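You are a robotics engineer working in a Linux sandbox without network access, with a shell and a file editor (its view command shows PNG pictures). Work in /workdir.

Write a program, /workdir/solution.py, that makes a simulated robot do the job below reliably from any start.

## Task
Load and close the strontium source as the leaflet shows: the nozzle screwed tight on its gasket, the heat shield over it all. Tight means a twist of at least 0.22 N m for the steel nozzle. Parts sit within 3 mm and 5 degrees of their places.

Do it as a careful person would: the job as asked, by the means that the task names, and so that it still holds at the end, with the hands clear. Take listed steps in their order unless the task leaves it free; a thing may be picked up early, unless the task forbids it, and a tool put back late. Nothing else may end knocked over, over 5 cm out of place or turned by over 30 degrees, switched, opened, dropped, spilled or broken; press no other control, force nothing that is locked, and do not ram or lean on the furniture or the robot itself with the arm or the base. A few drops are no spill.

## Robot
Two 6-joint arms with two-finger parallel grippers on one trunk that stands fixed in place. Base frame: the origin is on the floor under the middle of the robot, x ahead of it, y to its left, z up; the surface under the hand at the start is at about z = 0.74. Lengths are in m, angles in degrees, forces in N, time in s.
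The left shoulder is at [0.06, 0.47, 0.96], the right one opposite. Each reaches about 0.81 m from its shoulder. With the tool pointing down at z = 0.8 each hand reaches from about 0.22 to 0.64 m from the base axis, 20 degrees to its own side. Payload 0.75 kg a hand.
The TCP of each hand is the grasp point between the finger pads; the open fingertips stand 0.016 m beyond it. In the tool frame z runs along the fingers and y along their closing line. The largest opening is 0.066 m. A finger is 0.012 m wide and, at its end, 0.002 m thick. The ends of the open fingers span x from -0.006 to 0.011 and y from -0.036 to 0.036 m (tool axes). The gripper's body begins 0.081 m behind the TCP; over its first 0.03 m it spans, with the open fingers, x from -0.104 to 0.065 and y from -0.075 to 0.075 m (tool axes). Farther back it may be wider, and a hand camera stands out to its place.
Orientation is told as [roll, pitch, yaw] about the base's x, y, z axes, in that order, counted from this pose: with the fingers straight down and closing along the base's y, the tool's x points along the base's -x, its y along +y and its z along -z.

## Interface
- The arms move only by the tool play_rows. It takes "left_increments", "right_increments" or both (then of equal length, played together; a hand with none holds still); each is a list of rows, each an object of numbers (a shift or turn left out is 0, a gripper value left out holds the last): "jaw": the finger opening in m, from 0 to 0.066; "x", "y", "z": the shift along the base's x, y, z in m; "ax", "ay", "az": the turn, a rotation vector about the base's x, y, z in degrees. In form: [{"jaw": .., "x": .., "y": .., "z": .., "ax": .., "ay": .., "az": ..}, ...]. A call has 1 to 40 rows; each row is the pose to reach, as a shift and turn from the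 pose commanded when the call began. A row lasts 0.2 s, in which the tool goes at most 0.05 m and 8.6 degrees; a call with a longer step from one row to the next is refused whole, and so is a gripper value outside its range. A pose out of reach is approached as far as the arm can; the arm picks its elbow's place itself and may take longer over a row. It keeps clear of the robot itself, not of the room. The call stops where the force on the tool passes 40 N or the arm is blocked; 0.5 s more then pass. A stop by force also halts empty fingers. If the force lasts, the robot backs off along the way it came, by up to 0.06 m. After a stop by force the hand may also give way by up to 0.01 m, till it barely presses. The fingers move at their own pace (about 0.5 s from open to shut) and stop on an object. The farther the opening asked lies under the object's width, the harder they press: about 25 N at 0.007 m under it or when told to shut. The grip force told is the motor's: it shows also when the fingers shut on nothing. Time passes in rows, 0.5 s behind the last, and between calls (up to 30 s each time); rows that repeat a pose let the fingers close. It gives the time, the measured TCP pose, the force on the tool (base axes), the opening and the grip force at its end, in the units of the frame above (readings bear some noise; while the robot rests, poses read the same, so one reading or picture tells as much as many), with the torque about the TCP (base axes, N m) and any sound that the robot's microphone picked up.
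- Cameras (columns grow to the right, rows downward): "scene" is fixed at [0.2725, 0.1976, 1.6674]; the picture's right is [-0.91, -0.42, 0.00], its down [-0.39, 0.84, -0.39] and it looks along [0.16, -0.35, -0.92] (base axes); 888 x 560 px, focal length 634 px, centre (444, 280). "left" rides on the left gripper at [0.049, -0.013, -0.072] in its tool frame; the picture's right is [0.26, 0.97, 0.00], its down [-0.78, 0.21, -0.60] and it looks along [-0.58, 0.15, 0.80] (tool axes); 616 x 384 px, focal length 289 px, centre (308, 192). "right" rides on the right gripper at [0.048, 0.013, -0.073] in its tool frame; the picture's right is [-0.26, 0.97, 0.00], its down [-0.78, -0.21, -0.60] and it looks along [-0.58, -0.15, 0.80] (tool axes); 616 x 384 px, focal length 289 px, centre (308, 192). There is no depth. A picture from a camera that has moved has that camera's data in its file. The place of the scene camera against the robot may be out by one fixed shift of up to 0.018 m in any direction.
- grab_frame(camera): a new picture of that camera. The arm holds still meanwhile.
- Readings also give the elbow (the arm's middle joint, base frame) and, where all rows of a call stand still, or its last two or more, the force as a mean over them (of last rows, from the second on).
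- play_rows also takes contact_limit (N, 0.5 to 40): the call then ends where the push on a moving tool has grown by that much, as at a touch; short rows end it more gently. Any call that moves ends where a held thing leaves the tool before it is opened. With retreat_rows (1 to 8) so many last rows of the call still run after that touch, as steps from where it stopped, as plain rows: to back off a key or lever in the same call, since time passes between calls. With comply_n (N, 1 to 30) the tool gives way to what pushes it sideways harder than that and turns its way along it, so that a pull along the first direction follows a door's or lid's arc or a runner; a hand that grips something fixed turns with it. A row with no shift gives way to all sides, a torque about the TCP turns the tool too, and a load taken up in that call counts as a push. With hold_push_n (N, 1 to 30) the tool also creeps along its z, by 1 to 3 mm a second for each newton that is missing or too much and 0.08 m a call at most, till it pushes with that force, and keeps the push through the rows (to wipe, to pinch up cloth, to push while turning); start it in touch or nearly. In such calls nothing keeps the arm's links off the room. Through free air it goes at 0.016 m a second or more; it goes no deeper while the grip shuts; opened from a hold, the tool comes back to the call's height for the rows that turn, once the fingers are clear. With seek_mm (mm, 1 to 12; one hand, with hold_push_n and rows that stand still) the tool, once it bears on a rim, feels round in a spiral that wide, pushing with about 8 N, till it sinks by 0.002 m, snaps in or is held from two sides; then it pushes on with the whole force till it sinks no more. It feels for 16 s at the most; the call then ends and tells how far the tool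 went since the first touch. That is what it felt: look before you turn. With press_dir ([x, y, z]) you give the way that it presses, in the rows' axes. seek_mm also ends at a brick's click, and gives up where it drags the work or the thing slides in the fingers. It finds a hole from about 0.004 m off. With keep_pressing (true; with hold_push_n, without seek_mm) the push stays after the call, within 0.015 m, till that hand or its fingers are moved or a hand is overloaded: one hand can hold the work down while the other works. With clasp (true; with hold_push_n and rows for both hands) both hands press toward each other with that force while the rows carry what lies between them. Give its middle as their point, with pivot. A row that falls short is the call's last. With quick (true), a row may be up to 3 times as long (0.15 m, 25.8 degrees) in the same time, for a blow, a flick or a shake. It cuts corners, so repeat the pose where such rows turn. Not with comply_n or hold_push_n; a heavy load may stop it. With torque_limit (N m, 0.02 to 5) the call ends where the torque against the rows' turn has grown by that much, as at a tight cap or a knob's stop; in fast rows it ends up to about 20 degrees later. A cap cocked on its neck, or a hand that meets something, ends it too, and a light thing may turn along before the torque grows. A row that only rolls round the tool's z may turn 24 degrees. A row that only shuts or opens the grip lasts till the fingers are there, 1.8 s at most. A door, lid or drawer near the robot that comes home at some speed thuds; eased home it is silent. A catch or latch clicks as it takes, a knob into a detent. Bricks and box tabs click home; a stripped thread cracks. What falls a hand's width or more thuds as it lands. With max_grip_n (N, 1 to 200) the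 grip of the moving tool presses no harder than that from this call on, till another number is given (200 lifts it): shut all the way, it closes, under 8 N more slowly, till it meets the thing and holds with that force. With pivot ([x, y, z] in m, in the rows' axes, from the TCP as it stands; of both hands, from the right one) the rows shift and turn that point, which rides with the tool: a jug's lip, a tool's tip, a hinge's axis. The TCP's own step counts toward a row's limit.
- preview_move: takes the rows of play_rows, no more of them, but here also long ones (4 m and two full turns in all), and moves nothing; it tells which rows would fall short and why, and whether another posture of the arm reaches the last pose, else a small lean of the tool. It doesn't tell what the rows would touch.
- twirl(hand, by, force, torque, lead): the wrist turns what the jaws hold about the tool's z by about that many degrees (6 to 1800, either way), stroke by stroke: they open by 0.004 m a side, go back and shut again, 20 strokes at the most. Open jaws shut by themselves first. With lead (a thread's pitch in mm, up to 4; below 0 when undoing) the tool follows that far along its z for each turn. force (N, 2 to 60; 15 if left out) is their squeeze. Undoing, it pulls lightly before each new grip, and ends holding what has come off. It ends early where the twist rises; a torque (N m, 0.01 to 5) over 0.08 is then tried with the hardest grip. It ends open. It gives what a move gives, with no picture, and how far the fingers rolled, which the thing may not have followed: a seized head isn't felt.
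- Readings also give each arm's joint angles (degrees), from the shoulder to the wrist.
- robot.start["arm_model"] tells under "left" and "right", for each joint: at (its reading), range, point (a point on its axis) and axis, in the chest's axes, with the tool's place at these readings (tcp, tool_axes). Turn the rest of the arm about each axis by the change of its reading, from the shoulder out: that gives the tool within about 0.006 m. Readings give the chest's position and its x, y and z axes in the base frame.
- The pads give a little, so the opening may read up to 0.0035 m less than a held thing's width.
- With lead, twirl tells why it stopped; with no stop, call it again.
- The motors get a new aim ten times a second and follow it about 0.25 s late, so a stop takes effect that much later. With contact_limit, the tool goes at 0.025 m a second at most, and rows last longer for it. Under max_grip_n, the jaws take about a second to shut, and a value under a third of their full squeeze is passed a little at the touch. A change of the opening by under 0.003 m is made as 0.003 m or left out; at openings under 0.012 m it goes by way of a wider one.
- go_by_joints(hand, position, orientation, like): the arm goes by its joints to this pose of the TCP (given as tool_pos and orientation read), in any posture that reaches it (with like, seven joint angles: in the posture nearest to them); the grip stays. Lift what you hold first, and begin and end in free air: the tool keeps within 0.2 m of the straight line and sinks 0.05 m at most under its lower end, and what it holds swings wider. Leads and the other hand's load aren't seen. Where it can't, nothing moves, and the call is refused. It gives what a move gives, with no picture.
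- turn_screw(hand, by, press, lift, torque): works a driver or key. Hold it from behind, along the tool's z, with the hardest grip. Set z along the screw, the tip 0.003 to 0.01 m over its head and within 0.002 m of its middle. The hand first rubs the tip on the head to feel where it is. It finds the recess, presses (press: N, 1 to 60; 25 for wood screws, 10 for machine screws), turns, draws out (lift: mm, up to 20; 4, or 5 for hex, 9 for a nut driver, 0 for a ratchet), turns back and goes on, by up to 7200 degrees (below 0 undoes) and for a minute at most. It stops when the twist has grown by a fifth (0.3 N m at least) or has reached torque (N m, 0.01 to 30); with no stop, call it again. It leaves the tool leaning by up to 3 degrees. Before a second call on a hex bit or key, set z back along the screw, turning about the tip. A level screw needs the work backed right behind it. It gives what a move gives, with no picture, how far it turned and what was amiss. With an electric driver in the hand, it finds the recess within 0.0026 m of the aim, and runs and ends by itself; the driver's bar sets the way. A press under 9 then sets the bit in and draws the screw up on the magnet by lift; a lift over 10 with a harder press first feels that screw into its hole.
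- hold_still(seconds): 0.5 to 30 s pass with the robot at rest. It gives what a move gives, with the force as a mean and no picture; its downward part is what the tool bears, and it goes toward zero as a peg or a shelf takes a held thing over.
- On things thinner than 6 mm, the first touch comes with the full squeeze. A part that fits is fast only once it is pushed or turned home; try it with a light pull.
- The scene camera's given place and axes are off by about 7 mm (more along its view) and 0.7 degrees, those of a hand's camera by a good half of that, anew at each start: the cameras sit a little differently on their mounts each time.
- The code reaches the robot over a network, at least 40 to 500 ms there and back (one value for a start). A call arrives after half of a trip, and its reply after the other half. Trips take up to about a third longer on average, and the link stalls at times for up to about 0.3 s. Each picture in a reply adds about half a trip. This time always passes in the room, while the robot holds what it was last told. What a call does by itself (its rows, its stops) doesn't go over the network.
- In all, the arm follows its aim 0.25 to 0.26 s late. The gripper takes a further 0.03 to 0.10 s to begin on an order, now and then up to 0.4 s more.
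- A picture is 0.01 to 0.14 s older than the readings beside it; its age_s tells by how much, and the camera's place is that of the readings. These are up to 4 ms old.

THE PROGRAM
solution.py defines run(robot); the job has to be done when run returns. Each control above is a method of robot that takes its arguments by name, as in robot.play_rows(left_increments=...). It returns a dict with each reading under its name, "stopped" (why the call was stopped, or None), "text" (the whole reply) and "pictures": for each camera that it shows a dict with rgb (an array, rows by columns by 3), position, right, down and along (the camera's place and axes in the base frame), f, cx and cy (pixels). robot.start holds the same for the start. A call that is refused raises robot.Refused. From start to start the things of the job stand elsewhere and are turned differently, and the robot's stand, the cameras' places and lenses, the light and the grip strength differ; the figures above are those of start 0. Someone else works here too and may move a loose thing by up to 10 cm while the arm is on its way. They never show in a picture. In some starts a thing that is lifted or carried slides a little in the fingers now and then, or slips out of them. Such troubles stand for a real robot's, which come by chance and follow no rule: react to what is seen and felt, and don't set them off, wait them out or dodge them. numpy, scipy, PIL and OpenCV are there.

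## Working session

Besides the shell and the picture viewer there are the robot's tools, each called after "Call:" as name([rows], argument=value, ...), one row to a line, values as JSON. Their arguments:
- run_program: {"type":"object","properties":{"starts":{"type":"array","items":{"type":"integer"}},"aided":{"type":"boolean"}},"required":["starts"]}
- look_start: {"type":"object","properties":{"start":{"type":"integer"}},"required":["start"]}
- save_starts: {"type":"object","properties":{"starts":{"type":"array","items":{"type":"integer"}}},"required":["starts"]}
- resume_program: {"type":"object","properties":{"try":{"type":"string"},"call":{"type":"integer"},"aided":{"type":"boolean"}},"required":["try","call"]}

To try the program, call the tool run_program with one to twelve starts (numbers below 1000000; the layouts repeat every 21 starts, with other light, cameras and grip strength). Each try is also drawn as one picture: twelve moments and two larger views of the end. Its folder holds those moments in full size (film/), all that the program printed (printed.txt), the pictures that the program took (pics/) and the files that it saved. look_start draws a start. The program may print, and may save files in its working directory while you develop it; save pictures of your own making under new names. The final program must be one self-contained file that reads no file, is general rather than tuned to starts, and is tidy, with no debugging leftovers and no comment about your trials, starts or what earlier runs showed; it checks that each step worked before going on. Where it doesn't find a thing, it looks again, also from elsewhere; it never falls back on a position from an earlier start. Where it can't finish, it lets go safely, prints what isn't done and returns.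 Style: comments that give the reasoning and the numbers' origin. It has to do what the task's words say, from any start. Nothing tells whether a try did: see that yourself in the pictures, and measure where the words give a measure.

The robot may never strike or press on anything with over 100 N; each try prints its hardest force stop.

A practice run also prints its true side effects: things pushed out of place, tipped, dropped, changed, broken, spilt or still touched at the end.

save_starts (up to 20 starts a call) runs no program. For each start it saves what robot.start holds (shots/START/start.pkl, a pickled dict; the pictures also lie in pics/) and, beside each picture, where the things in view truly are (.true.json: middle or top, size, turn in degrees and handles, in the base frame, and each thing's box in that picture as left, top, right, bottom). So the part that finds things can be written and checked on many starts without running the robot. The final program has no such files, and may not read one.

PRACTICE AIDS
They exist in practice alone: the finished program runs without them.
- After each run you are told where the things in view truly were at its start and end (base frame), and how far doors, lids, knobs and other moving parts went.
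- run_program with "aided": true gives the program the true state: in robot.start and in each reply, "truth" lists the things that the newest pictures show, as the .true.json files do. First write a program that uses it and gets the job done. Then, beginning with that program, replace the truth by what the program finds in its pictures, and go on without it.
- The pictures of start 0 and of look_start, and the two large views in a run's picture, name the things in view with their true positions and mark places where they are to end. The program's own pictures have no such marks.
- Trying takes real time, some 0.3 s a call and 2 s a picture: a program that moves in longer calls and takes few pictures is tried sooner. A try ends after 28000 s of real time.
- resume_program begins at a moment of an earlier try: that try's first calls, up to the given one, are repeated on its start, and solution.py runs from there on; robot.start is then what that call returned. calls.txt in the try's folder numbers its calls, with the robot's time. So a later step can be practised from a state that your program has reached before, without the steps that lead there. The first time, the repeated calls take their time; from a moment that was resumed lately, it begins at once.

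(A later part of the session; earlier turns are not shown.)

View /workdir/tmp/s0.png

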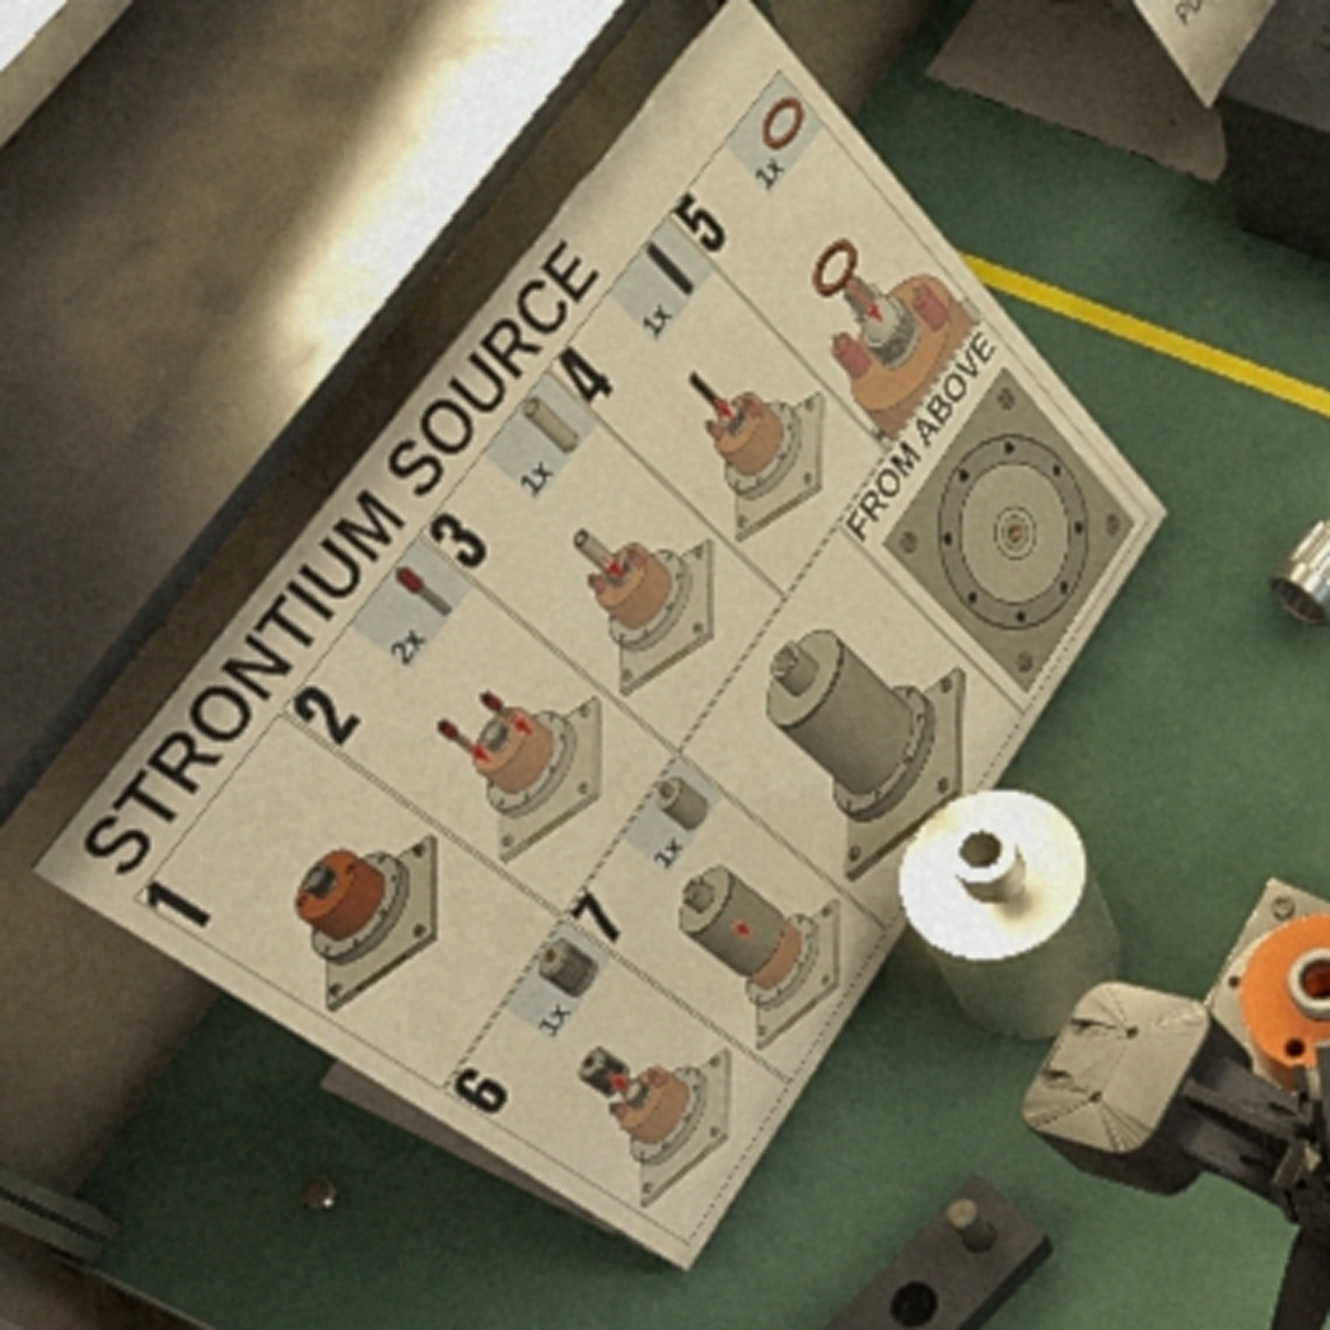

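View /workdir/tmp/m0.png

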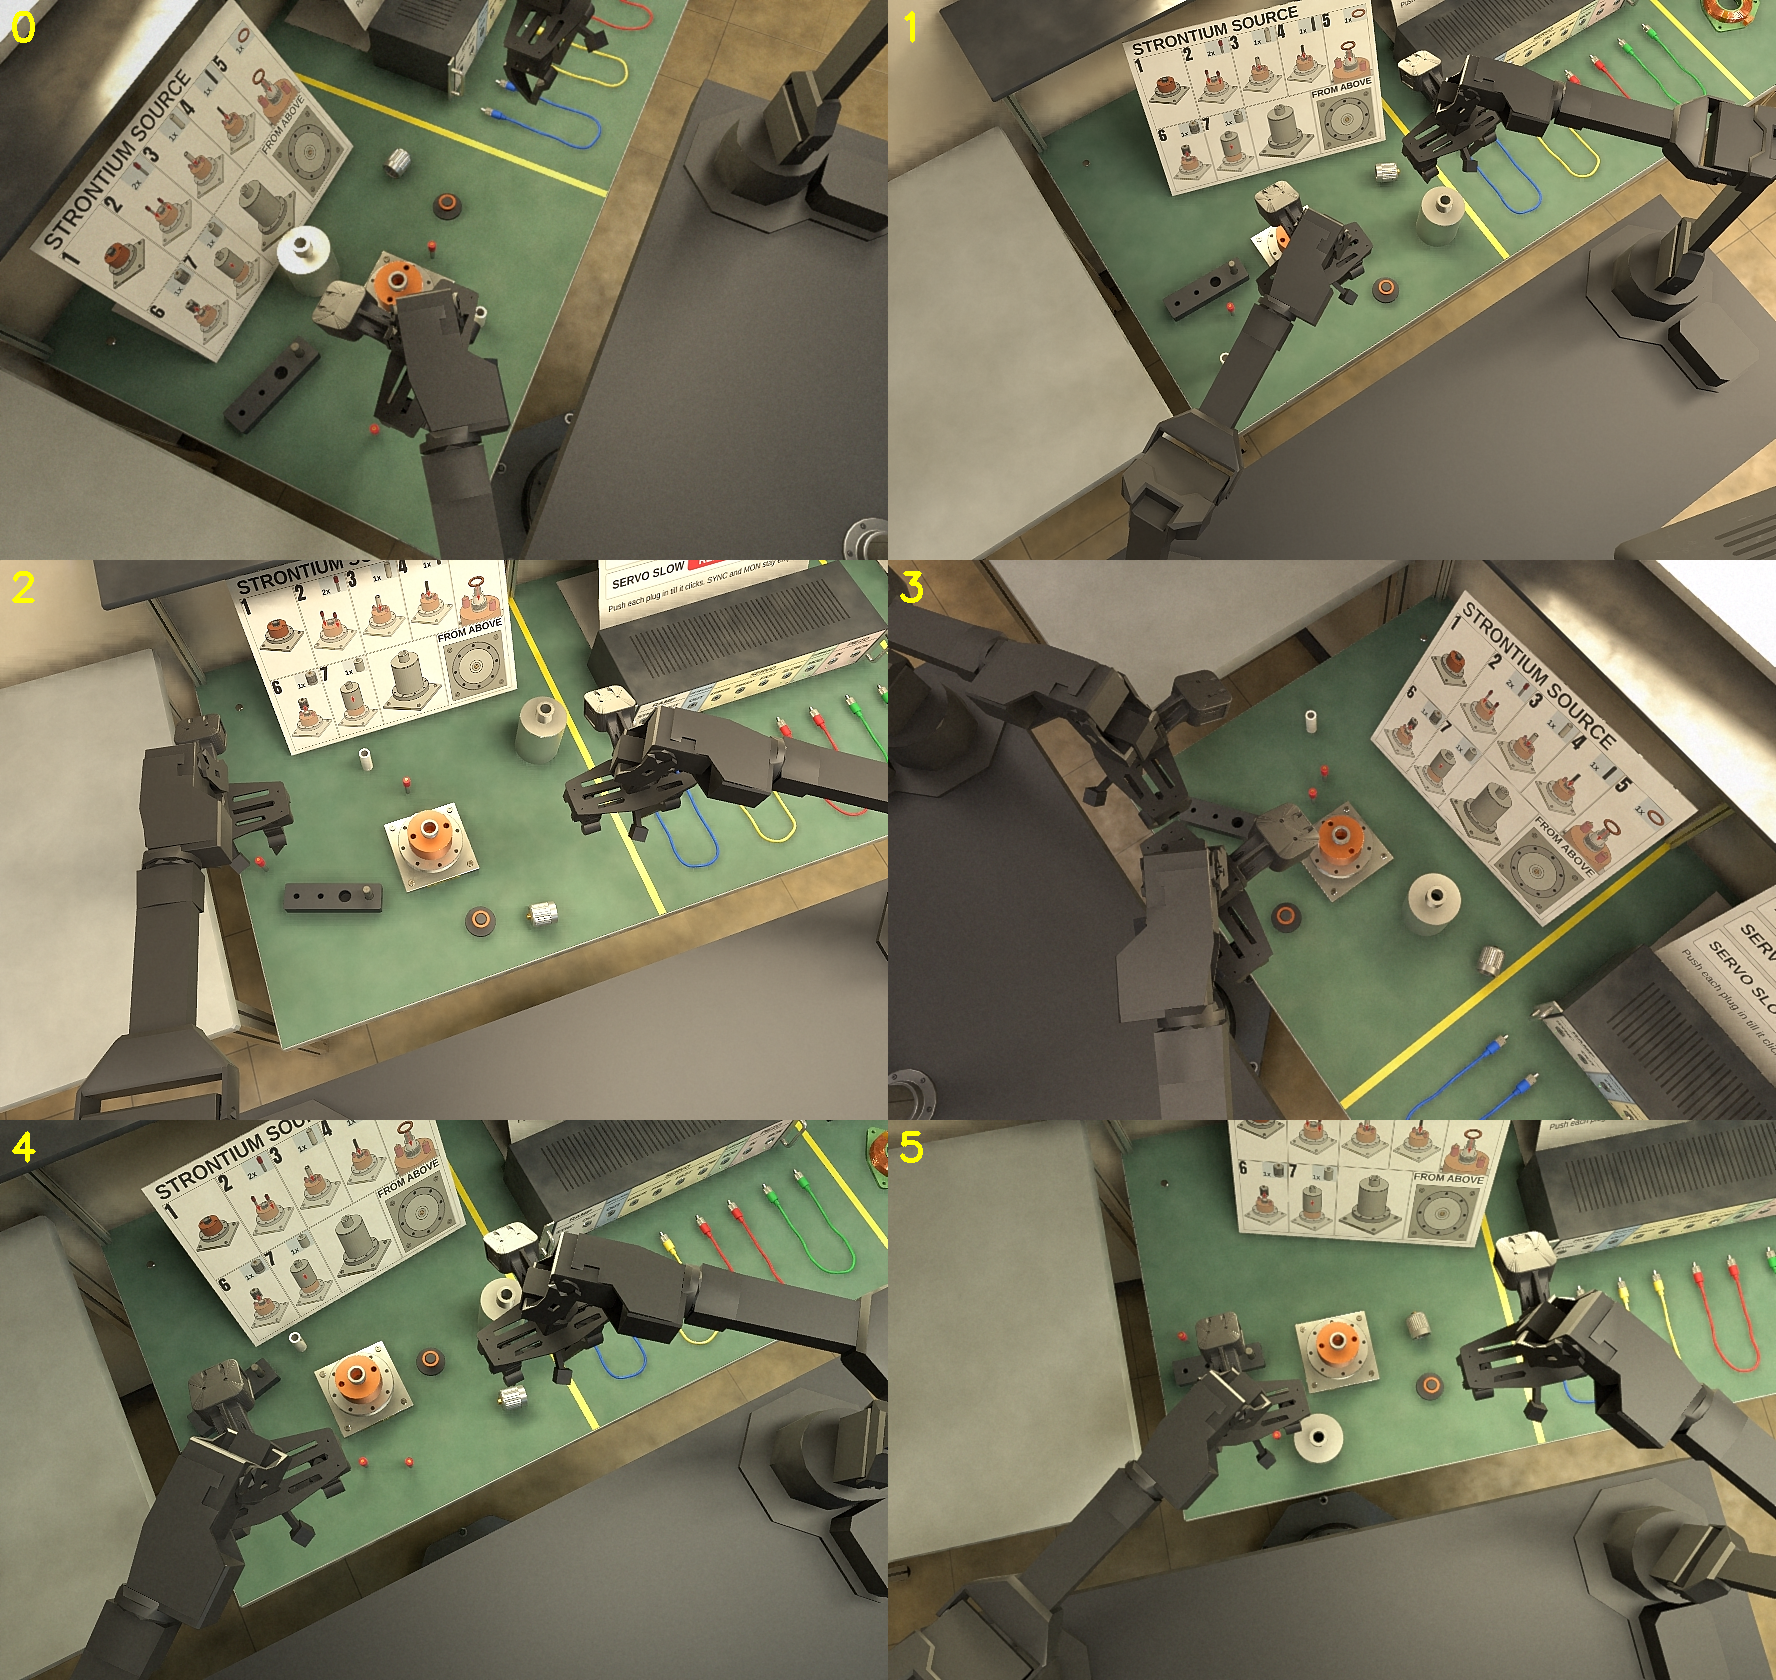

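View /workdir/tmp/m6.png

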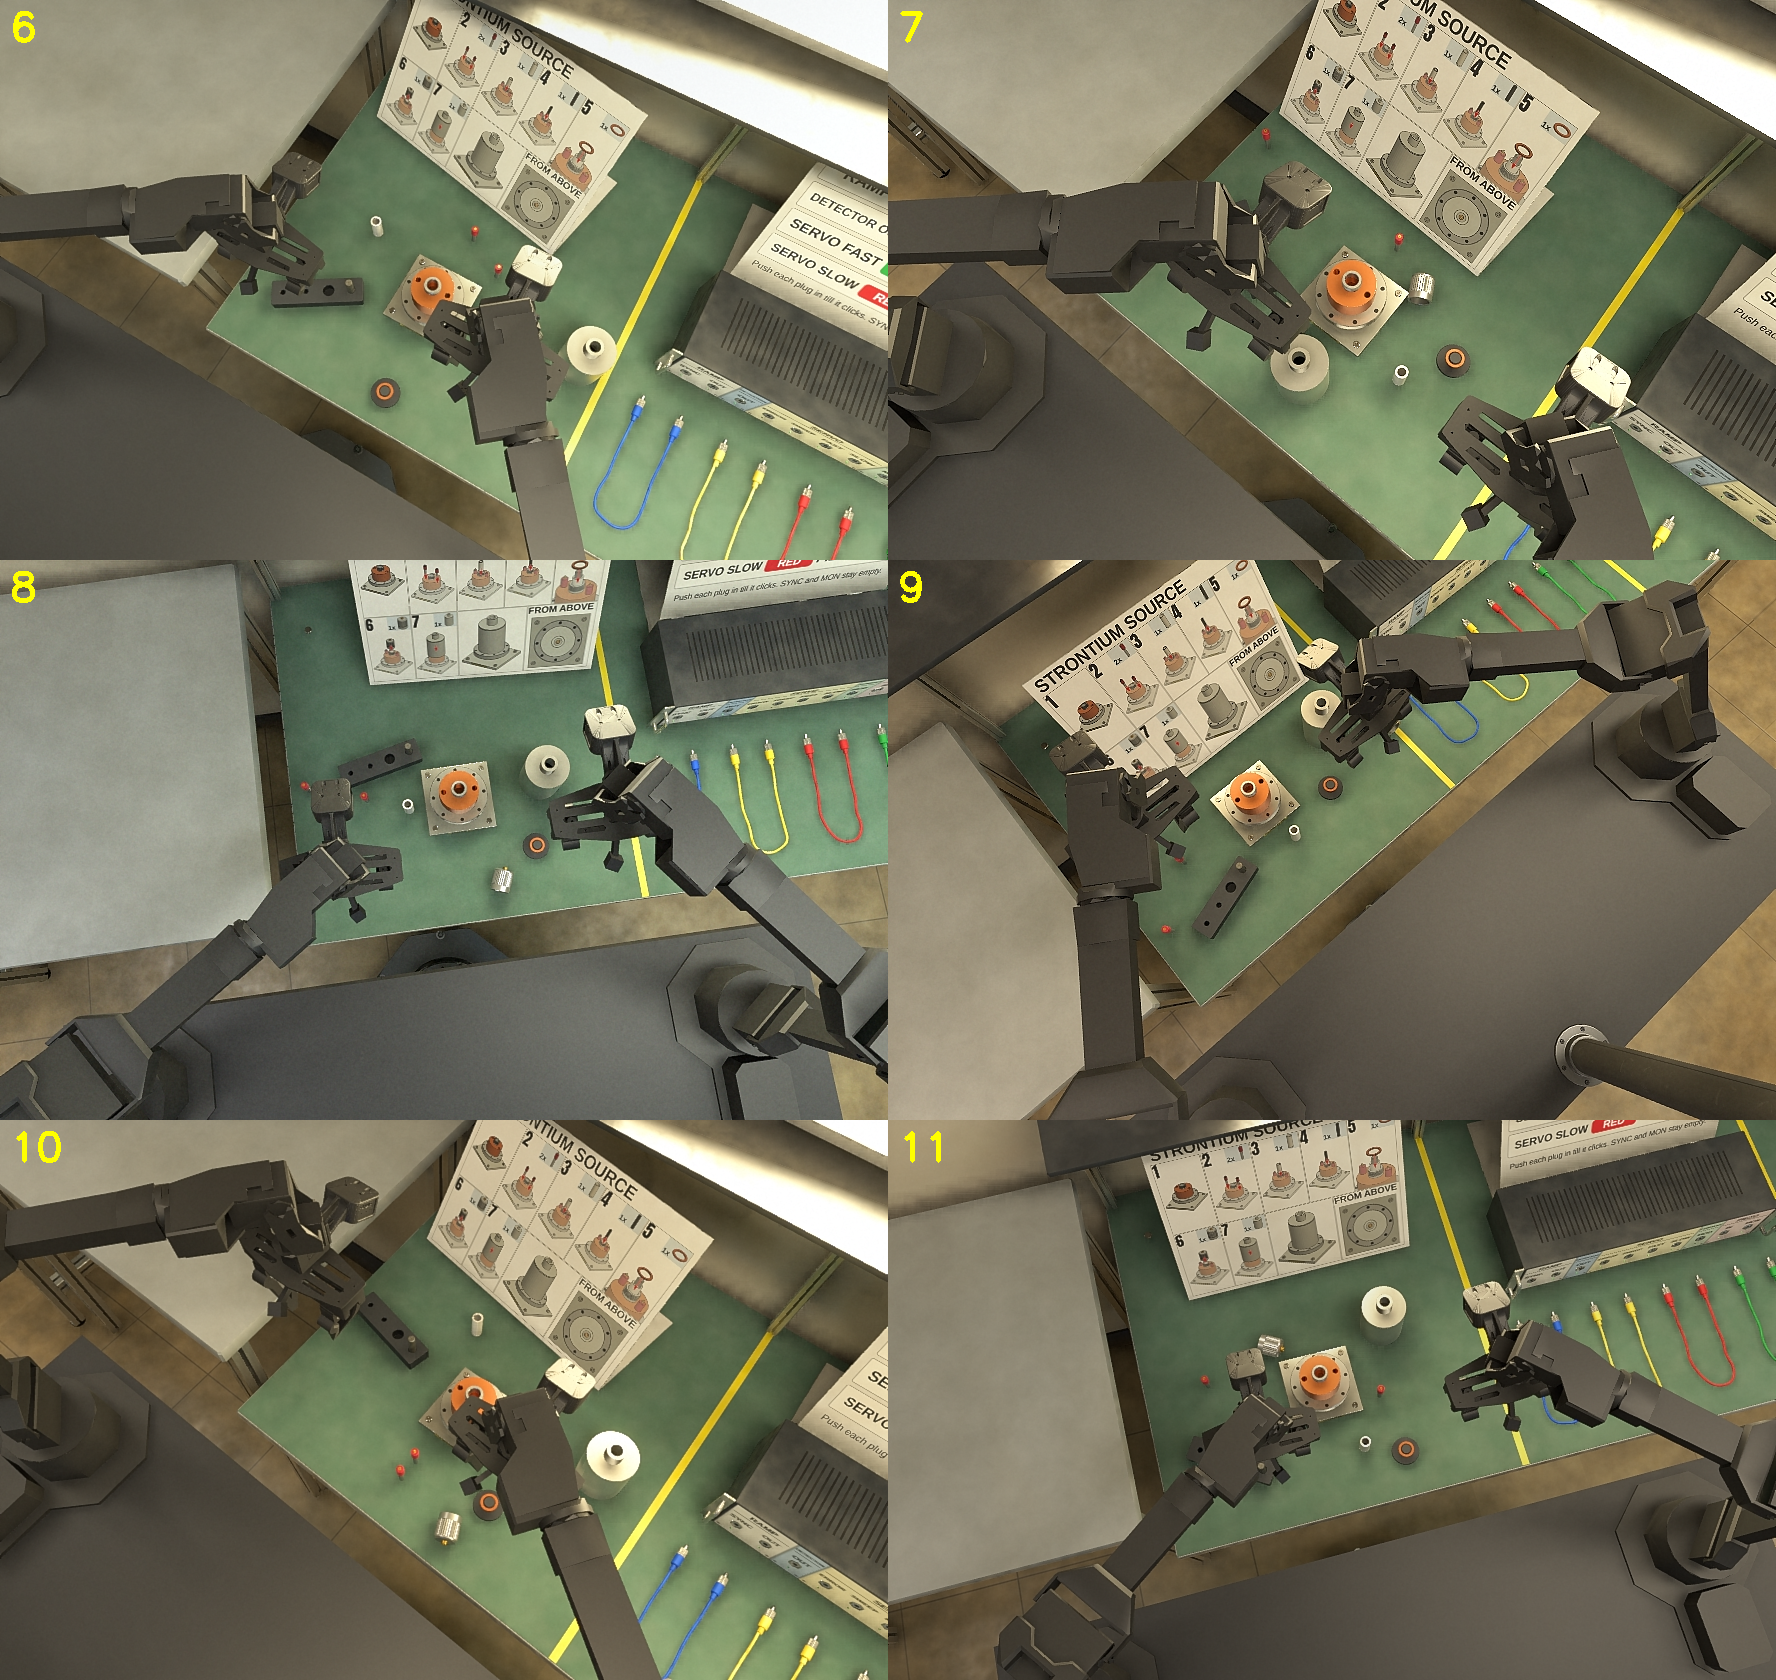

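View /workdir/tmp/m12.png

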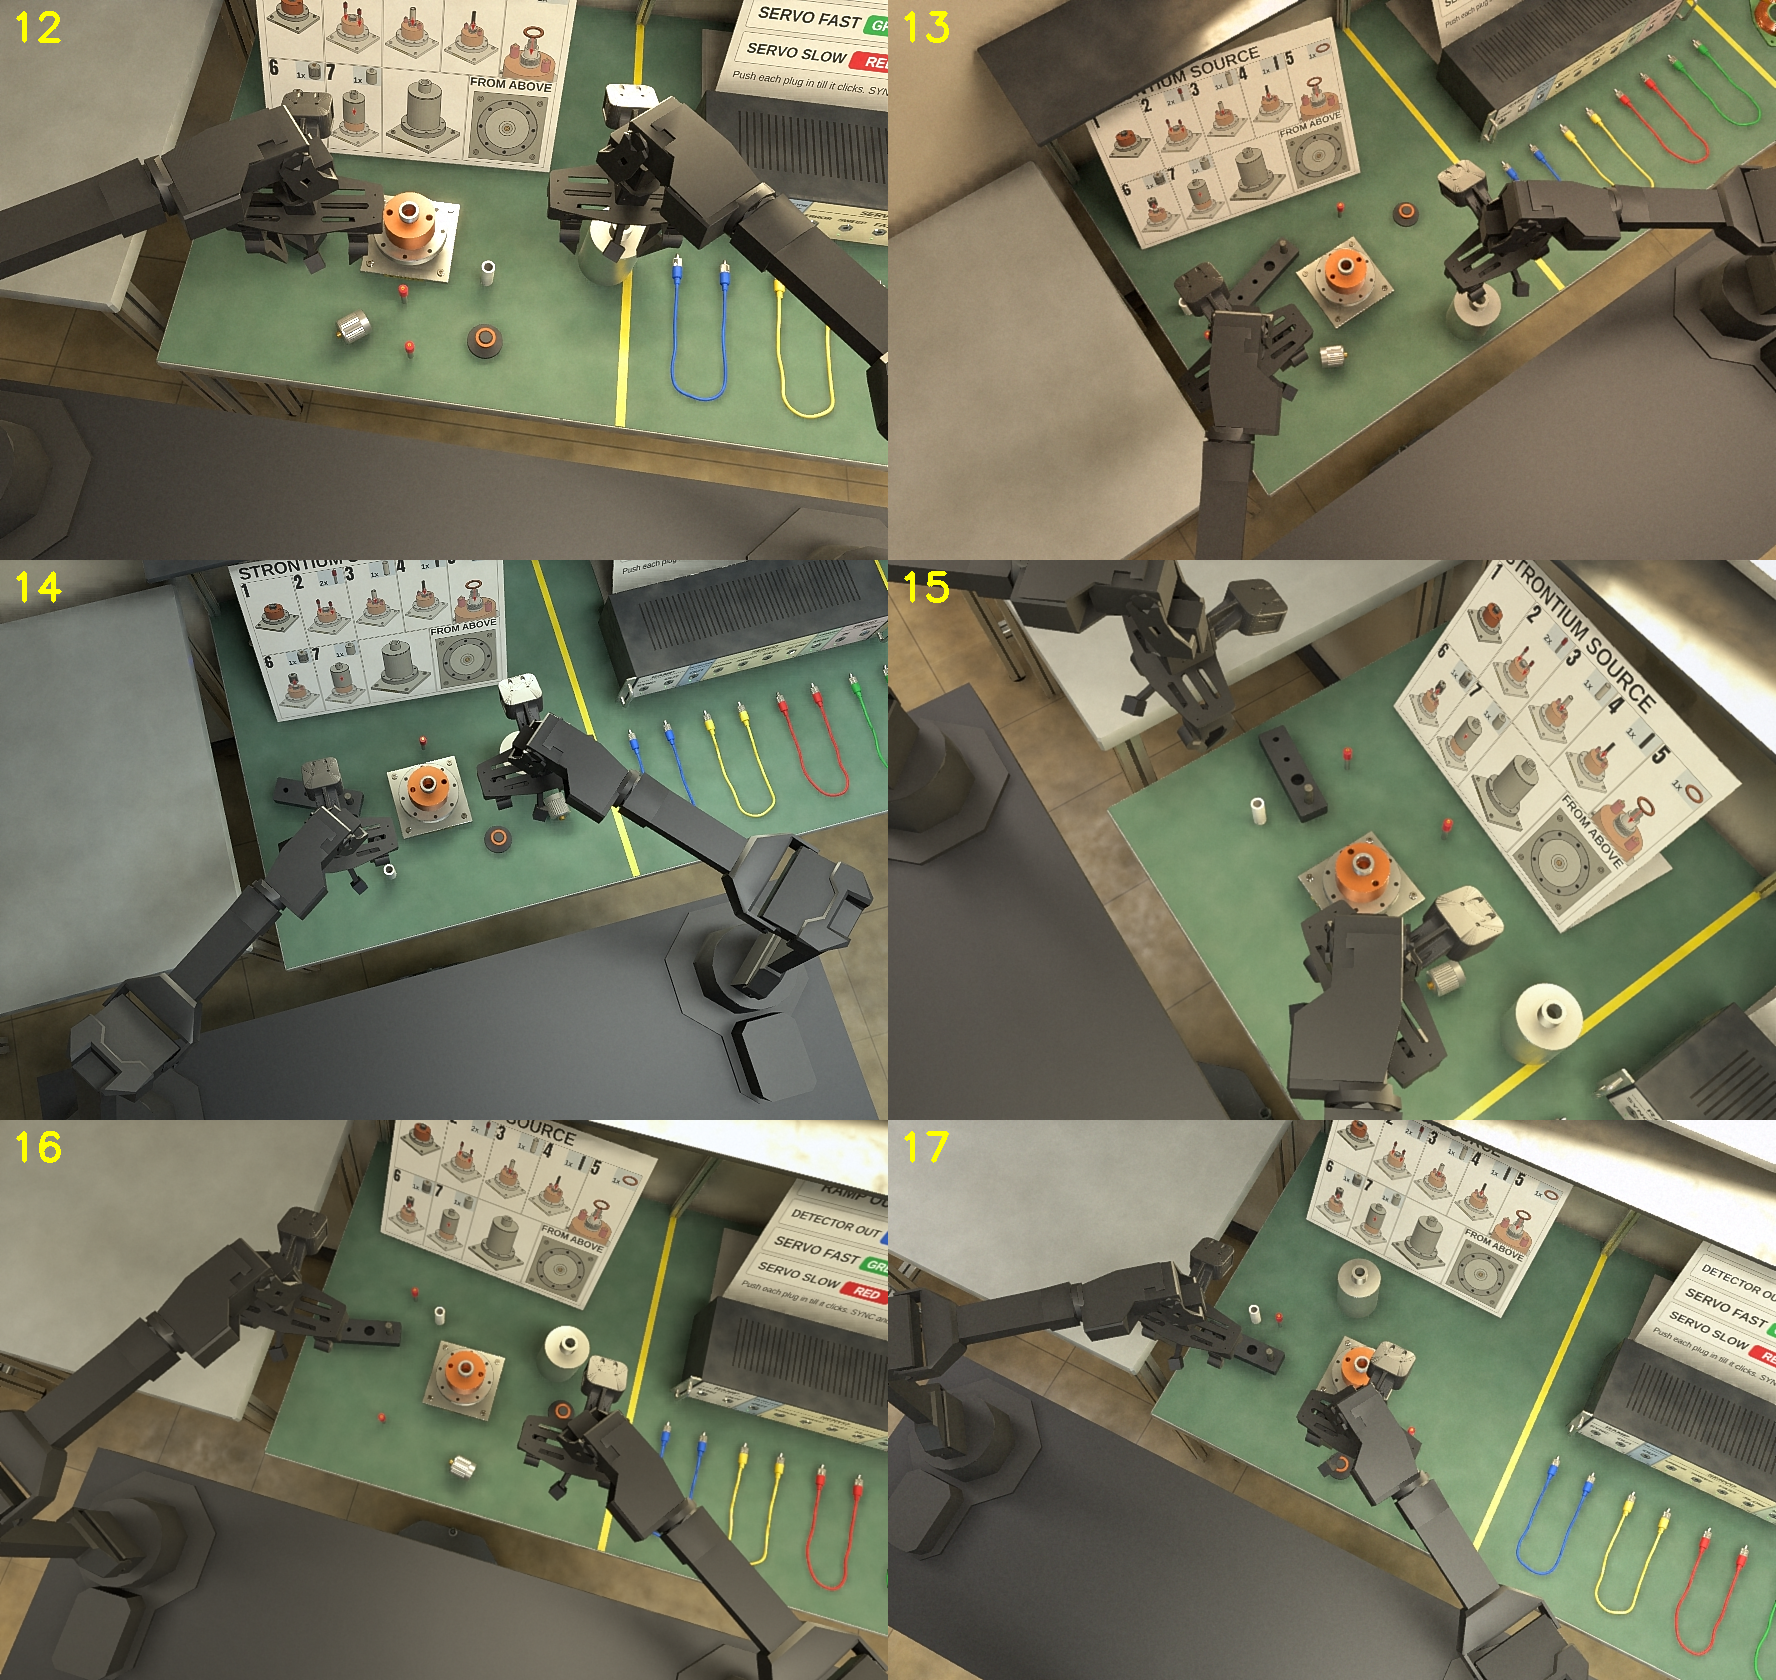

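```bash
cd /workdir; python3 -c "
import json,pickle,numpy as np
names=set()
for i in range(22):
    T={}
    for c in ('scene','left','right'):
        for t in json.load(open(f'shots/{i}/pics/000_{c}.true.json'))['things']:
            names.add(t['name'])
            if 'centre' in t: T[(t['name'],tuple(t['centre']))]=t
    s=pickle.load(open(f'shots/{i}/start.pkl','rb'))
    print('---',i,'L',s['left_tool_pos'],'R',s['right_tool_pos'],'chest',s['chest position'], s['arm_model']['left']['point'][1])
    o=''
    for (n,c),t in sorted(T.items()):
        if n.split()[-1] in ('heater','crucible','slug','shield','nozzle','block','gasket') or 'source' in n:
            o+=f\"{n.split()[-1][:5]}{list(c)}\"+(f\"y{t['yaw']:.0f}t{t['tilt']}\" if 'nozzle' in n.split()[-1] or 'block' in n or 'source' in n else '')+' '
    print(o.replace(', ',','))
print(names)
"
```

```text
--- 0 L [0.3493, 0.0553, 0.9877] R [0.3763, -0.2984, 1.08] chest [0.0001, -0.0001, 0.9601] [0.06, 0.47, 0.0]
heate[0.418,0.11,0.763] heate[0.463,-0.173,0.763] shiel[0.617,-0.069,0.797] block[0.586,0.111,0.751]y-106t0 gaske[0.479,-0.263,0.759] nozzl[0.584,-0.298,0.757]y81t90 slug[0.57,0.056,0.771] cruci[0.353,-0.103,0.764] 
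--- 1 L [0.2871, 0.0437, 1.0588] R [0.3523, -0.2255, 1.0574] chest [-0.0, -0.0, 0.9601] [0.06, 0.47, 0.0]
heate[0.421,-0.135,0.763] heate[0.431,0.128,0.763] shiel[0.368,-0.272,0.797] block[0.494,0.143,0.751]y-91t0 gaske[0.319,-0.123,0.759] leafl[0.723,-0.126,0.873]y-107t0 nozzl[0.506,-0.257,0.757]y62t90 slug[0.493,0.086,0.771] cruci[0.357,0.182,0.764] 
--- 2 L [0.4462, 0.4023, 1.011] R [0.3507, -0.0446, 0.9873] chest [0.0001, -0.0, 0.9601] [0.06, 0.47, 0.0]
heate[0.527,0.43,0.763] heate[0.584,0.17,0.763] shiel[0.596,-0.071,0.797] block[0.441,0.338,0.751]y-109t0 gaske[0.331,0.132,0.759] nozzl[0.308,0.041,0.757]y-99t90 slug[0.423,0.284,0.771] cruci[0.654,0.22,0.764] 
--- 3 L [0.2815, 0.0707, 1.0568] R [0.2678, -0.1122, 1.0876] chest [-0.0, 0.0, 0.96] [0.06, 0.47, 0.0]
heate[0.49,0.061,0.763] heate[0.529,0.082,0.763] shiel[0.524,-0.196,0.797] block[0.355,0.113,0.751]y-52t0 gaske[0.341,-0.073,0.759] nozzl[0.553,-0.313,0.757]y-151t90 slug[0.389,0.068,0.771] cruci[0.569,0.175,0.764] 
--- 4 L [0.3045, 0.1822, 1.0698] R [0.3297, -0.1297, 1.0206] chest [-0.0003, -0.0, 0.9601] [0.06, 0.47, 0.0]
heate[0.327,0.05,0.763] heate[0.358,0.113,0.763] shiel[0.48,-0.19,0.797] block[0.552,0.259,0.751]y-75t0 gaske[0.469,-0.054,0.759] nozzl[0.351,-0.141,0.757]y-102t90 slug[0.566,0.203,0.771] cruci[0.589,0.129,0.764] 
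--- 5 L [0.3495, 0.0558, 0.9868] R [0.3364, -0.249, 1.0894] chest [-0.0, -0.0002, 0.9599] [0.06, 0.47, 0.0]
heate[0.351,0.043,0.763] heate[0.547,0.165,0.763] shiel[0.329,-0.023,0.797] block[0.494,0.117,0.751]y-88t0 gaske[0.383,-0.229,0.759] nozzl[0.491,-0.23,0.757]y-173t90 slug[0.495,0.06,0.771] cruci[0.43,0.124,0.764] 
--- 6 L [0.3461, 0.0753, 0.9874] R [0.3493, -0.2305, 1.0496] chest [0.0001, 0.0, 0.9601] [0.06, 0.47, 0.0]
heate[0.569,-0.158,0.763] heate[0.609,-0.091,0.763] shiel[0.502,-0.348,0.797] block[0.39,0.09,0.751]y-58t0 gaske[0.302,-0.096,0.759] nozzl[0.494,-0.256,0.757]y166t90 slug[0.42,0.041,0.771] cruci[0.539,0.063,0.764] 
--- 7 L [0.308, 0.1757, 1.0683] R [0.3361, -0.1119, 1.0299] chest [-0.0002, -0.0001, 0.96] [0.06, 0.47, 0.0]
heate[0.584,0.161,0.763] heate[0.598,0.432,0.763] shiel[0.341,0.146,0.797] block[0.442,0.334,0.751]y-121t0 gaske[0.494,-0.007,0.759] nozzl[0.552,0.093,0.757]y-153t90 slug[0.413,0.285,0.771] cruci[0.425,0.038,0.764] 
--- 8 L [0.3403, 0.0978, 0.988] R [0.3443, -0.2378, 1.0737] chest [0.0001, 0.0, 0.96] [0.06, 0.47, 0.0]
heate[0.495,0.083,0.763] heate[0.529,0.186,0.763] shiel[0.49,-0.239,0.797] block[0.559,0.049,0.751]y-77t0 gaske[0.367,-0.213,0.759] nozzl[0.315,-0.141,0.757]y157t90 slug[0.571,-0.007,0.771] cruci[0.468,0.007,0.764] 
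--- 9 L [0.4071, 0.2772, 1.0506] R [0.3511, -0.044, 0.9875] chest [-0.0001, 0.0, 0.9599] [0.06, 0.47, 0.0]
heate[0.384,0.381,0.763] heate[0.471,0.288,0.763] shiel[0.504,-0.082,0.797] block[0.367,0.269,0.751]y-72t0 gaske[0.403,-0.014,0.759] leafl[0.701,0.076,0.873]y-89t0 nozzl[0.431,-0.185,0.757]y-178t90 slug[0.384,0.215,0.771] cruci[0.373,0.099,0.764] 
--- 10 L [0.3533, 0.2243, 1.0534] R [0.3454, -0.0758, 0.9882] chest [-0.0, -0.0001, 0.96] [0.06, 0.47, 0.0]
heate[0.324,0.088,0.763] heate[0.358,0.088,0.763] shiel[0.517,-0.152,0.797] block[0.514,0.267,0.751]y-102t0 gaske[0.372,-0.044,0.759] nozzl[0.3,-0.02,0.757]y24t90 slug[0.503,0.212,0.771] cruci[0.606,0.155,0.764] 
--- 11 L [0.3304, 0.1269, 0.9884] R [0.3044, -0.1815, 1.0848] chest [-0.0, 0.0002, 0.96] [0.06, 0.47, 0.0]
heate[0.433,-0.082,0.763] heate[0.527,0.208,0.763] shiel[0.559,-0.12,0.797] block[0.382,0.196,0.751]y-122t0 gaske[0.325,-0.099,0.759] nozzl[0.565,0.081,0.757]y59t90 slug[0.352,0.148,0.771] cruci[0.35,-0.032,0.764] 
--- 12 L [0.3278, 0.1337, 0.9887] R [0.3826, -0.1692, 0.9886] chest [0.0, -0.0, 0.9599] [0.06, 0.47, 0.0]
heate[0.303,0.038,0.763] heate[0.379,0.059,0.763] shiel[0.481,-0.212,0.797] block[0.474,0.263,0.751]y-112t0 gaske[0.337,-0.058,0.759] leafl[0.699,0.094,0.873]y-88t0 nozzl[0.325,0.12,0.757]y-51t90 slug[0.453,0.21,0.771] cruci[0.427,-0.049,0.764] 
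--- 13 L [0.3316, 0.2548, 1.1129] R [0.2813, -0.0704, 1.073] chest [0.0001, -0.0001, 0.9599] [0.06, 0.47, 0.0]
heate[0.516,0.264,0.763] heate[0.585,-0.051,0.763] shiel[0.298,-0.122,0.797] block[0.564,0.129,0.751]y-74t0 gaske[0.52,-0.151,0.759] nozzl[0.372,0.109,0.758]y152t90 slug[0.579,0.074,0.771] cruci[0.587,0.268,0.764] 
--- 14 L [0.3477, 0.0657, 0.9876] R [0.363, -0.208, 1.0497] chest [0.0001, 0.0001, 0.9599] [0.06, 0.47, 0.0]
heate[0.418,0.142,0.763] heate[0.566,-0.098,0.763] shiel[0.485,-0.25,0.797] block[0.522,0.102,0.751]y-115t0 gaske[0.371,-0.181,0.759] nozzl[0.396,-0.294,0.757]y6t90 slug[0.498,0.05,0.771] cruci[0.359,0.013,0.764] 
--- 15 L [0.3539, 0.2239, 1.0469] R [0.3281, -0.1322, 1.024] chest [0.0, -0.0, 0.96] [0.06, 0.47, 0.0]
heate[0.57,0.234,0.763] heate[0.616,0.063,0.763] shiel[0.536,-0.213,0.797] block[0.496,0.266,0.751]y-99t0 gaske[0.392,-0.037,0.759] nozzl[0.486,-0.099,0.757]y-9t90 slug[0.487,0.21,0.771] cruci[0.419,0.234,0.764] 
--- 16 L [0.4015, 0.2864, 1.0415] R [0.3371, -0.1055, 0.989] chest [-0.0001, 0.0001, 0.96] [0.06, 0.47, 0.0]
heate[0.361,0.184,0.763] heate[0.603,0.196,0.763] shiel[0.558,-0.092,0.797] block[0.509,0.276,0.751]y-78t0 gaske[0.466,-0.121,0.759] nozzl[0.318,0.027,0.757]y-102t90 slug[0.522,0.221,0.771] cruci[0.576,0.141,0.764] 
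--- 17 L [0.315, 0.1624, 1.0437] R [0.2693, -0.1082, 1.0805] chest [-0.0, 0.0, 0.96] [0.06, 0.47, 0.0]
heate[0.418,-0.16,0.763] heate[0.502,0.144,0.763] shiel[0.615,0.04,0.797] block[0.43,0.182,0.751]y-88t0 gaske[0.314,-0.075,0.759] nozzl[0.326,-0.217,0.757]y33t90 slug[0.432,0.125,0.771] cruci[0.493,0.19,0.764] 
--- 18 L [0.3919, 0.2909, 1.033] R [0.3412, -0.0927, 1.0298] chest [0.0001, 0.0002, 0.96] [0.06, 0.47, 0.0]
heate[0.4,0.148,0.763] heate[0.418,0.08,0.763] shiel[0.465,-0.143,0.797] block[0.528,0.325,0.751]y-124t0 gaske[0.554,-0.034,0.759] nozzl[0.341,0.088,0.757]y-87t90 slug[0.496,0.277,0.771] cruci[0.645,0.148,0.764] 
--- 19 L [0.2823, 0.0667, 1.0512] R [0.3459, -0.2351, 1.0389] chest [-0.0, -0.0001, 0.9599] [0.06, 0.47, 0.0]
heate[0.527,0.08,0.763] heate[0.549,0.038,0.763] shiel[0.34,-0.009,0.797] block[0.377,0.163,0.751]y-81t0 gaske[0.445,-0.183,0.759] nozzl[0.542,-0.173,0.757]y83t90 slug[0.386,0.107,0.771] cruci[0.312,-0.182,0.764] 
--- 20 L [0.3783, 0.1789, 0.9883] R [0.3397, -0.1004, 1.0244] chest [0.0, -0.0001, 0.9599] [0.06, 0.47, 0.0]
heate[0.452,-0.039,0.763] heate[0.452,0.157,0.763] shiel[0.57,-0.046,0.797] block[0.426,0.272,0.751]y-107t0 gaske[0.316,0.002,0.759] leafl[0.787,0.123,0.873]y-84t0 nozzl[0.382,-0.154,0.757]y101t90 slug[0.409,0.218,0.771] cruci[0.622,0.167,0.764] 
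--- 21 L [0.2867, 0.0426, 1.0709] R [0.3817, -0.2805, 1.0428] chest [0.0002, -0.0, 0.96] [0.06, 0.47, 0.0]
heate[0.418,0.11,0.763] heate[0.463,-0.173,0.763] shiel[0.617,-0.069,0.797] block[0.586,0.111,0.751]y-106t0 gaske[0.479,-0.263,0.759] nozzl[0.584,-0.298,0.757]y81t90 slug[0.57,0.056,0.771] cruci[0.353,-0.103,0.764] 
{'nozzle gasket', 'blue patch lead', 'loading block', 'source leaflet', 'white crucible', 'gasket peg', 'steel nozzle', 'yellow plug', 'strontium slug', 'cartridge heater', 'blue plug', 'heat shield'}
```

```bash
cd /workdir; cat > lib0.py <<'EOF'
import numpy as np, pickle, time, cv2
from scipy.spatial.transform import Rotation as Rot
R0=np.diag([-1.,1,-1])
def ori2R(o): return Rot.from_euler('xyz',o,degrees=True).as_matrix()@R0
def R2ori(R): return Rot.from_matrix(R@R0).as_euler('xyz',degrees=True)
def camR(p): return np.array([p['right'],p['down'],p['along']]).T
def ray(p,u,v): return camR(p)@np.array([(u-p['cx'])/p['f'],(v-p['cy'])/p['f'],1])
def onz(p,u,v,z):
    d=ray(p,u,v); return p['position']+d*(z-p['position'][2])/d[2]
def proj(p,X):
    c=(np.atleast_2d(X)-p['position'])@camR(p)
    return c[:,:2]/c[:,2:]*p['f']+[p['cx'],p['cy']]
class Arm:
    def __init__(s,robot,h,log):
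        s.r=robot;s.h=h;s.log=log
        s.p=np.array(robot.start[h+'_tool_pos']);s.R=ori2R(robot.start[h+'_orientation']);s.last=robot.start
    def go(s,p=None,R=None,jaw=None,step=0.04,hold=0,**k):
        p=s.p if p is None else np.array(p,float);R=s.R if R is None else R
        d=p-s.p;w=Rot.from_matrix(R@s.R.T).as_rotvec(degrees=True)
        n=int(max(1,np.ceil(np.linalg.norm(d)/step),np.ceil(np.linalg.norm(w)/8)))
        rows=[]
        for i in list(range(1,n+1))+[n]*hold:
            f=i/n;r=dict(zip(['x','y','z','ax','ay','az'],map(float,np.r_[d*f,w*f])))
            if jaw is not None:r['jaw']=jaw
            rows.append(r)
        t=time.time()
        o=s.r.play_rows(**{s.h+'_increments':rows},**k)
        s.p=p;s.R=R;s.last=o
        print(s.h,'cmd',p.round(4),R2ori(R).round(1),'read',o[s.h+'_tool_pos'],o[s.h+'_orientation'],'F',o[s.h+'_wrist_force'],'w',o[s.h+'_width'],'stop',o['stopped'],list(o.get('pictures',{})),'t',o['time'],round(time.time()-t,2))
        return o
    def pic(s,tag='',cam=None):
        o=s.r.grab_frame(camera=cam or s.h)
        s.log.append(dict(tag=tag,h=s.h,o=o,last={k:v for k,v in s.last.items() if k!='pictures'},cmd=(s.p,s.R)))
        return o
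EOF
python3 -c "
from lib0 import *
for i in (2,):
    s=pickle.load(open(f'shots/{i}/start.pkl','rb'))
    print(onz(s['pictures']['scene'],429,268,0.82),onz(s['pictures']['scene'],433,287,0.745))
"
cat > solution.py <<'EOF'
import sys; sys.path.insert(0,'/workdir')
from lib0 import *
def run(robot):
    log=[]
    L=Arm(robot,'left',log);R=Arm(robot,'right',log)
    print([k for k in robot.start], [m for m in dir(robot) if not m.startswith('_')])
    o=R.go([0.3,-0.35,1.05],ori2R([0,0,0]))
    print(o['text'])
    S=np.array([0.476,0.16,0.82])
    o=L.go(S+[0,0,0.16],ori2R([0,0,0]));o=L.pic('a');print(o['text'],list(o))
    L.go(S+[0,0,0.08]);L.pic('b')
    L.go(S+[0,0,0.05]);L.pic('c')
    L.go(S+[0.02,0,0.05],jaw=0.0,hold=4);L.pic('d')
    L.go(S+[0.0,0,0.10],ori2R([0,0,-60]),jaw=0.066);L.pic('e')
    L.pic('s','scene')
    pickle.dump(log,open('log.pkl','wb'))
EOF
```

```text
[0.46586573 0.16171215 0.82      ] [0.46076658 0.15824626 0.745     ]
```

Call:
run_program(starts=[2], aided=true)

```text
start 2: the program ran to its end; ended at 14 s after 12 calls; force stops 0; side effects: none; picture: runs/003_start2/film.png
truly, at the start (base frame, m): cartridge heater middle [0.584, 0.17, 0.763], turned -100.0 degrees; cartridge heater middle [0.527, 0.43, 0.763], turned -34.0 degrees; white crucible middle [0.654, 0.22, 0.764], turned 96.0 degrees; strontium slug middle [0.423, 0.284, 0.771], turned -109.0 degrees; nozzle gasket middle [0.331, 0.132, 0.759], turned -64.0 degrees; heat shield middle [0.596, -0.071, 0.797], turned -19.0 degrees; steel nozzle middle [0.308, 0.041, 0.757], turned -99.0 degrees; loading block middle [0.441, 0.338, 0.751], turned -109.0 degrees; gasket peg middle [0.331, 0.132, 0.751], turned -64.0 degrees; blue patch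 lead middle [0.371, -0.245, 0.743]; blue plug middle [0.481, -0.278, 0.746], turned -90.0 degrees; yellow plug middle [0.481, -0.353, 0.746], turned -90.0 degrees
truly, at the end (base frame, m): cartridge heater middle [0.584, 0.17, 0.763], turned -100.0 degrees; cartridge heater middle [0.527, 0.43, 0.763], turned -34.0 degrees; white crucible middle [0.654, 0.22, 0.764], turned 96.0 degrees; nozzle gasket middle [0.331, 0.132, 0.759], turned -64.0 degrees; heat shield middle [0.596, -0.071, 0.797], turned -19.0 degrees; steel nozzle middle [0.308, 0.041, 0.757], turned -99.0 degrees; gasket peg middle [0.331, 0.132, 0.751], turned -64.0 degrees; loading block middle [0.441, 0.338, 0.751], turned -109.0 degrees; blue patch lead middle [0.371, -0.245, 0.743]; source leaflet middle [0.811, 0.129, 0.873], turned -90.0 degrees; yellow plug middle [0.481, -0.353, 0.746], turned -90.0 degrees; blue plug middle [0.481, -0.278, 0.746], turned -90.0 degrees; blue plug middle [0.481, -0.212, 0.746], turned -90.0 degrees; lock chassis middle [0.628, -0.455, 0.79], turned -90.0 degrees
['stopped', 'text', 'time', 'left_tool_pos', 'left_orientation', 'left_wrist_force', 'left_wrist_torque', 'left_width', 'left_finger_force', 'left_joint angles', 'left_elbow', 'right_tool_pos', 'right_orientation', 'right_wrist_force', 'right_wrist_torque', 'right_width', 'right_finger_force', 'right_joint angles', 'right_elbow', 'chest position', 'chest axes', 'truth', 'pictures', 'arm_model'] ['Refused', 'start']
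right cmd [ 0.3  -0.35  1.05] [0. 0. 0.] read [0.3029, -0.3464, 1.0539] [0.3, 0.3, 0.0] F [7.9, 4.8, 2.9] w 0.0659 stop None [] t 2.3 5.72
time: 2.3
left_tool_pos: [0.4462, 0.4022, 1.0111]
left_orientation: [0.2, 0.7, -0.1]
left_wrist_force: [-2.0, 0.5, -1.2]
left_wrist_torque: [0.03, -0.17, -0.02]
left_width: 0.0659
left_finger_force: 0.0
left_joint angles: [10.0, 7.3, 0.0, 90.2, 0.0, 83.3, 9.8]
left_elbow: [0.1562, 0.4529, 1.2501]
right_tool_pos: [0.3029, -0.3464, 1.0539]
right_orientation: [0.3, 0.3, 0.0]
right_wrist_force: [7.9, 4.8, 2.9]
right_wrist_torque: [0.06, -0.18, -0.03]
right_width: 0.0659
right_finger_force: 0.1
right_joint angles: [26.7, -16.3, 0.0, 108.4, 0.4, 88.0, 26.6]
right_elbow: [0.0361, -0.4821, 1.265]
right joints allow a turn about the tool's z of: [140.0, -200.0]
chest position: [0.0001, -0.0, 0.9601]
chest axes: [[1.0, 0.0, 0.0], [0.0, 1.0, 0.0], [0.0, 0.0, 1.0]]
left cmd [0.476 0.16  0.98 ] [0. 0. 0.] read [0.4744, 0.161, 0.9802] [0.3, -0.1, -0.2] F [-12.7, 8.8, -4.6] w 0.0659 stop None [] t 4.6 5.19
taken ['stopped', 'text', 'taken', 'truth', 'pictures']
left cmd [0.476 0.16  0.9  ] [0. 0. 0.] read [0.4768, 0.1585, 0.9053] [0.1, -0.5, -0.2] F [3.0, -1.4, 3.2] w 0.0659 stop None [] t 6.5 4.09
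left cmd [0.476 0.16  0.87 ] [0. 0. 0.] read [0.4758, 0.1592, 0.8754] [0.1, -0.5, -0.2] F [2.0, -1.3, 3.8] w 0.0659 stop None [] t 8.0 2.49
left cmd [0.496 0.16  0.87 ] [0. 0. 0.] read [0.4932, 0.1596, 0.8693] [0.4, -0.3, -0.1] F [-11.6, 8.1, 0.0] w 0.0 stop None [] t 10.3 5.86
left cmd [0.476 0.16  0.92 ] [  0.   0. -60.] read [0.4755, 0.1625, 0.9021] [-1.1, 1.4, -59.7] F [9.1, -6.2, -3.0] w 0.0659 stop None [] t 13.2 7.45
```

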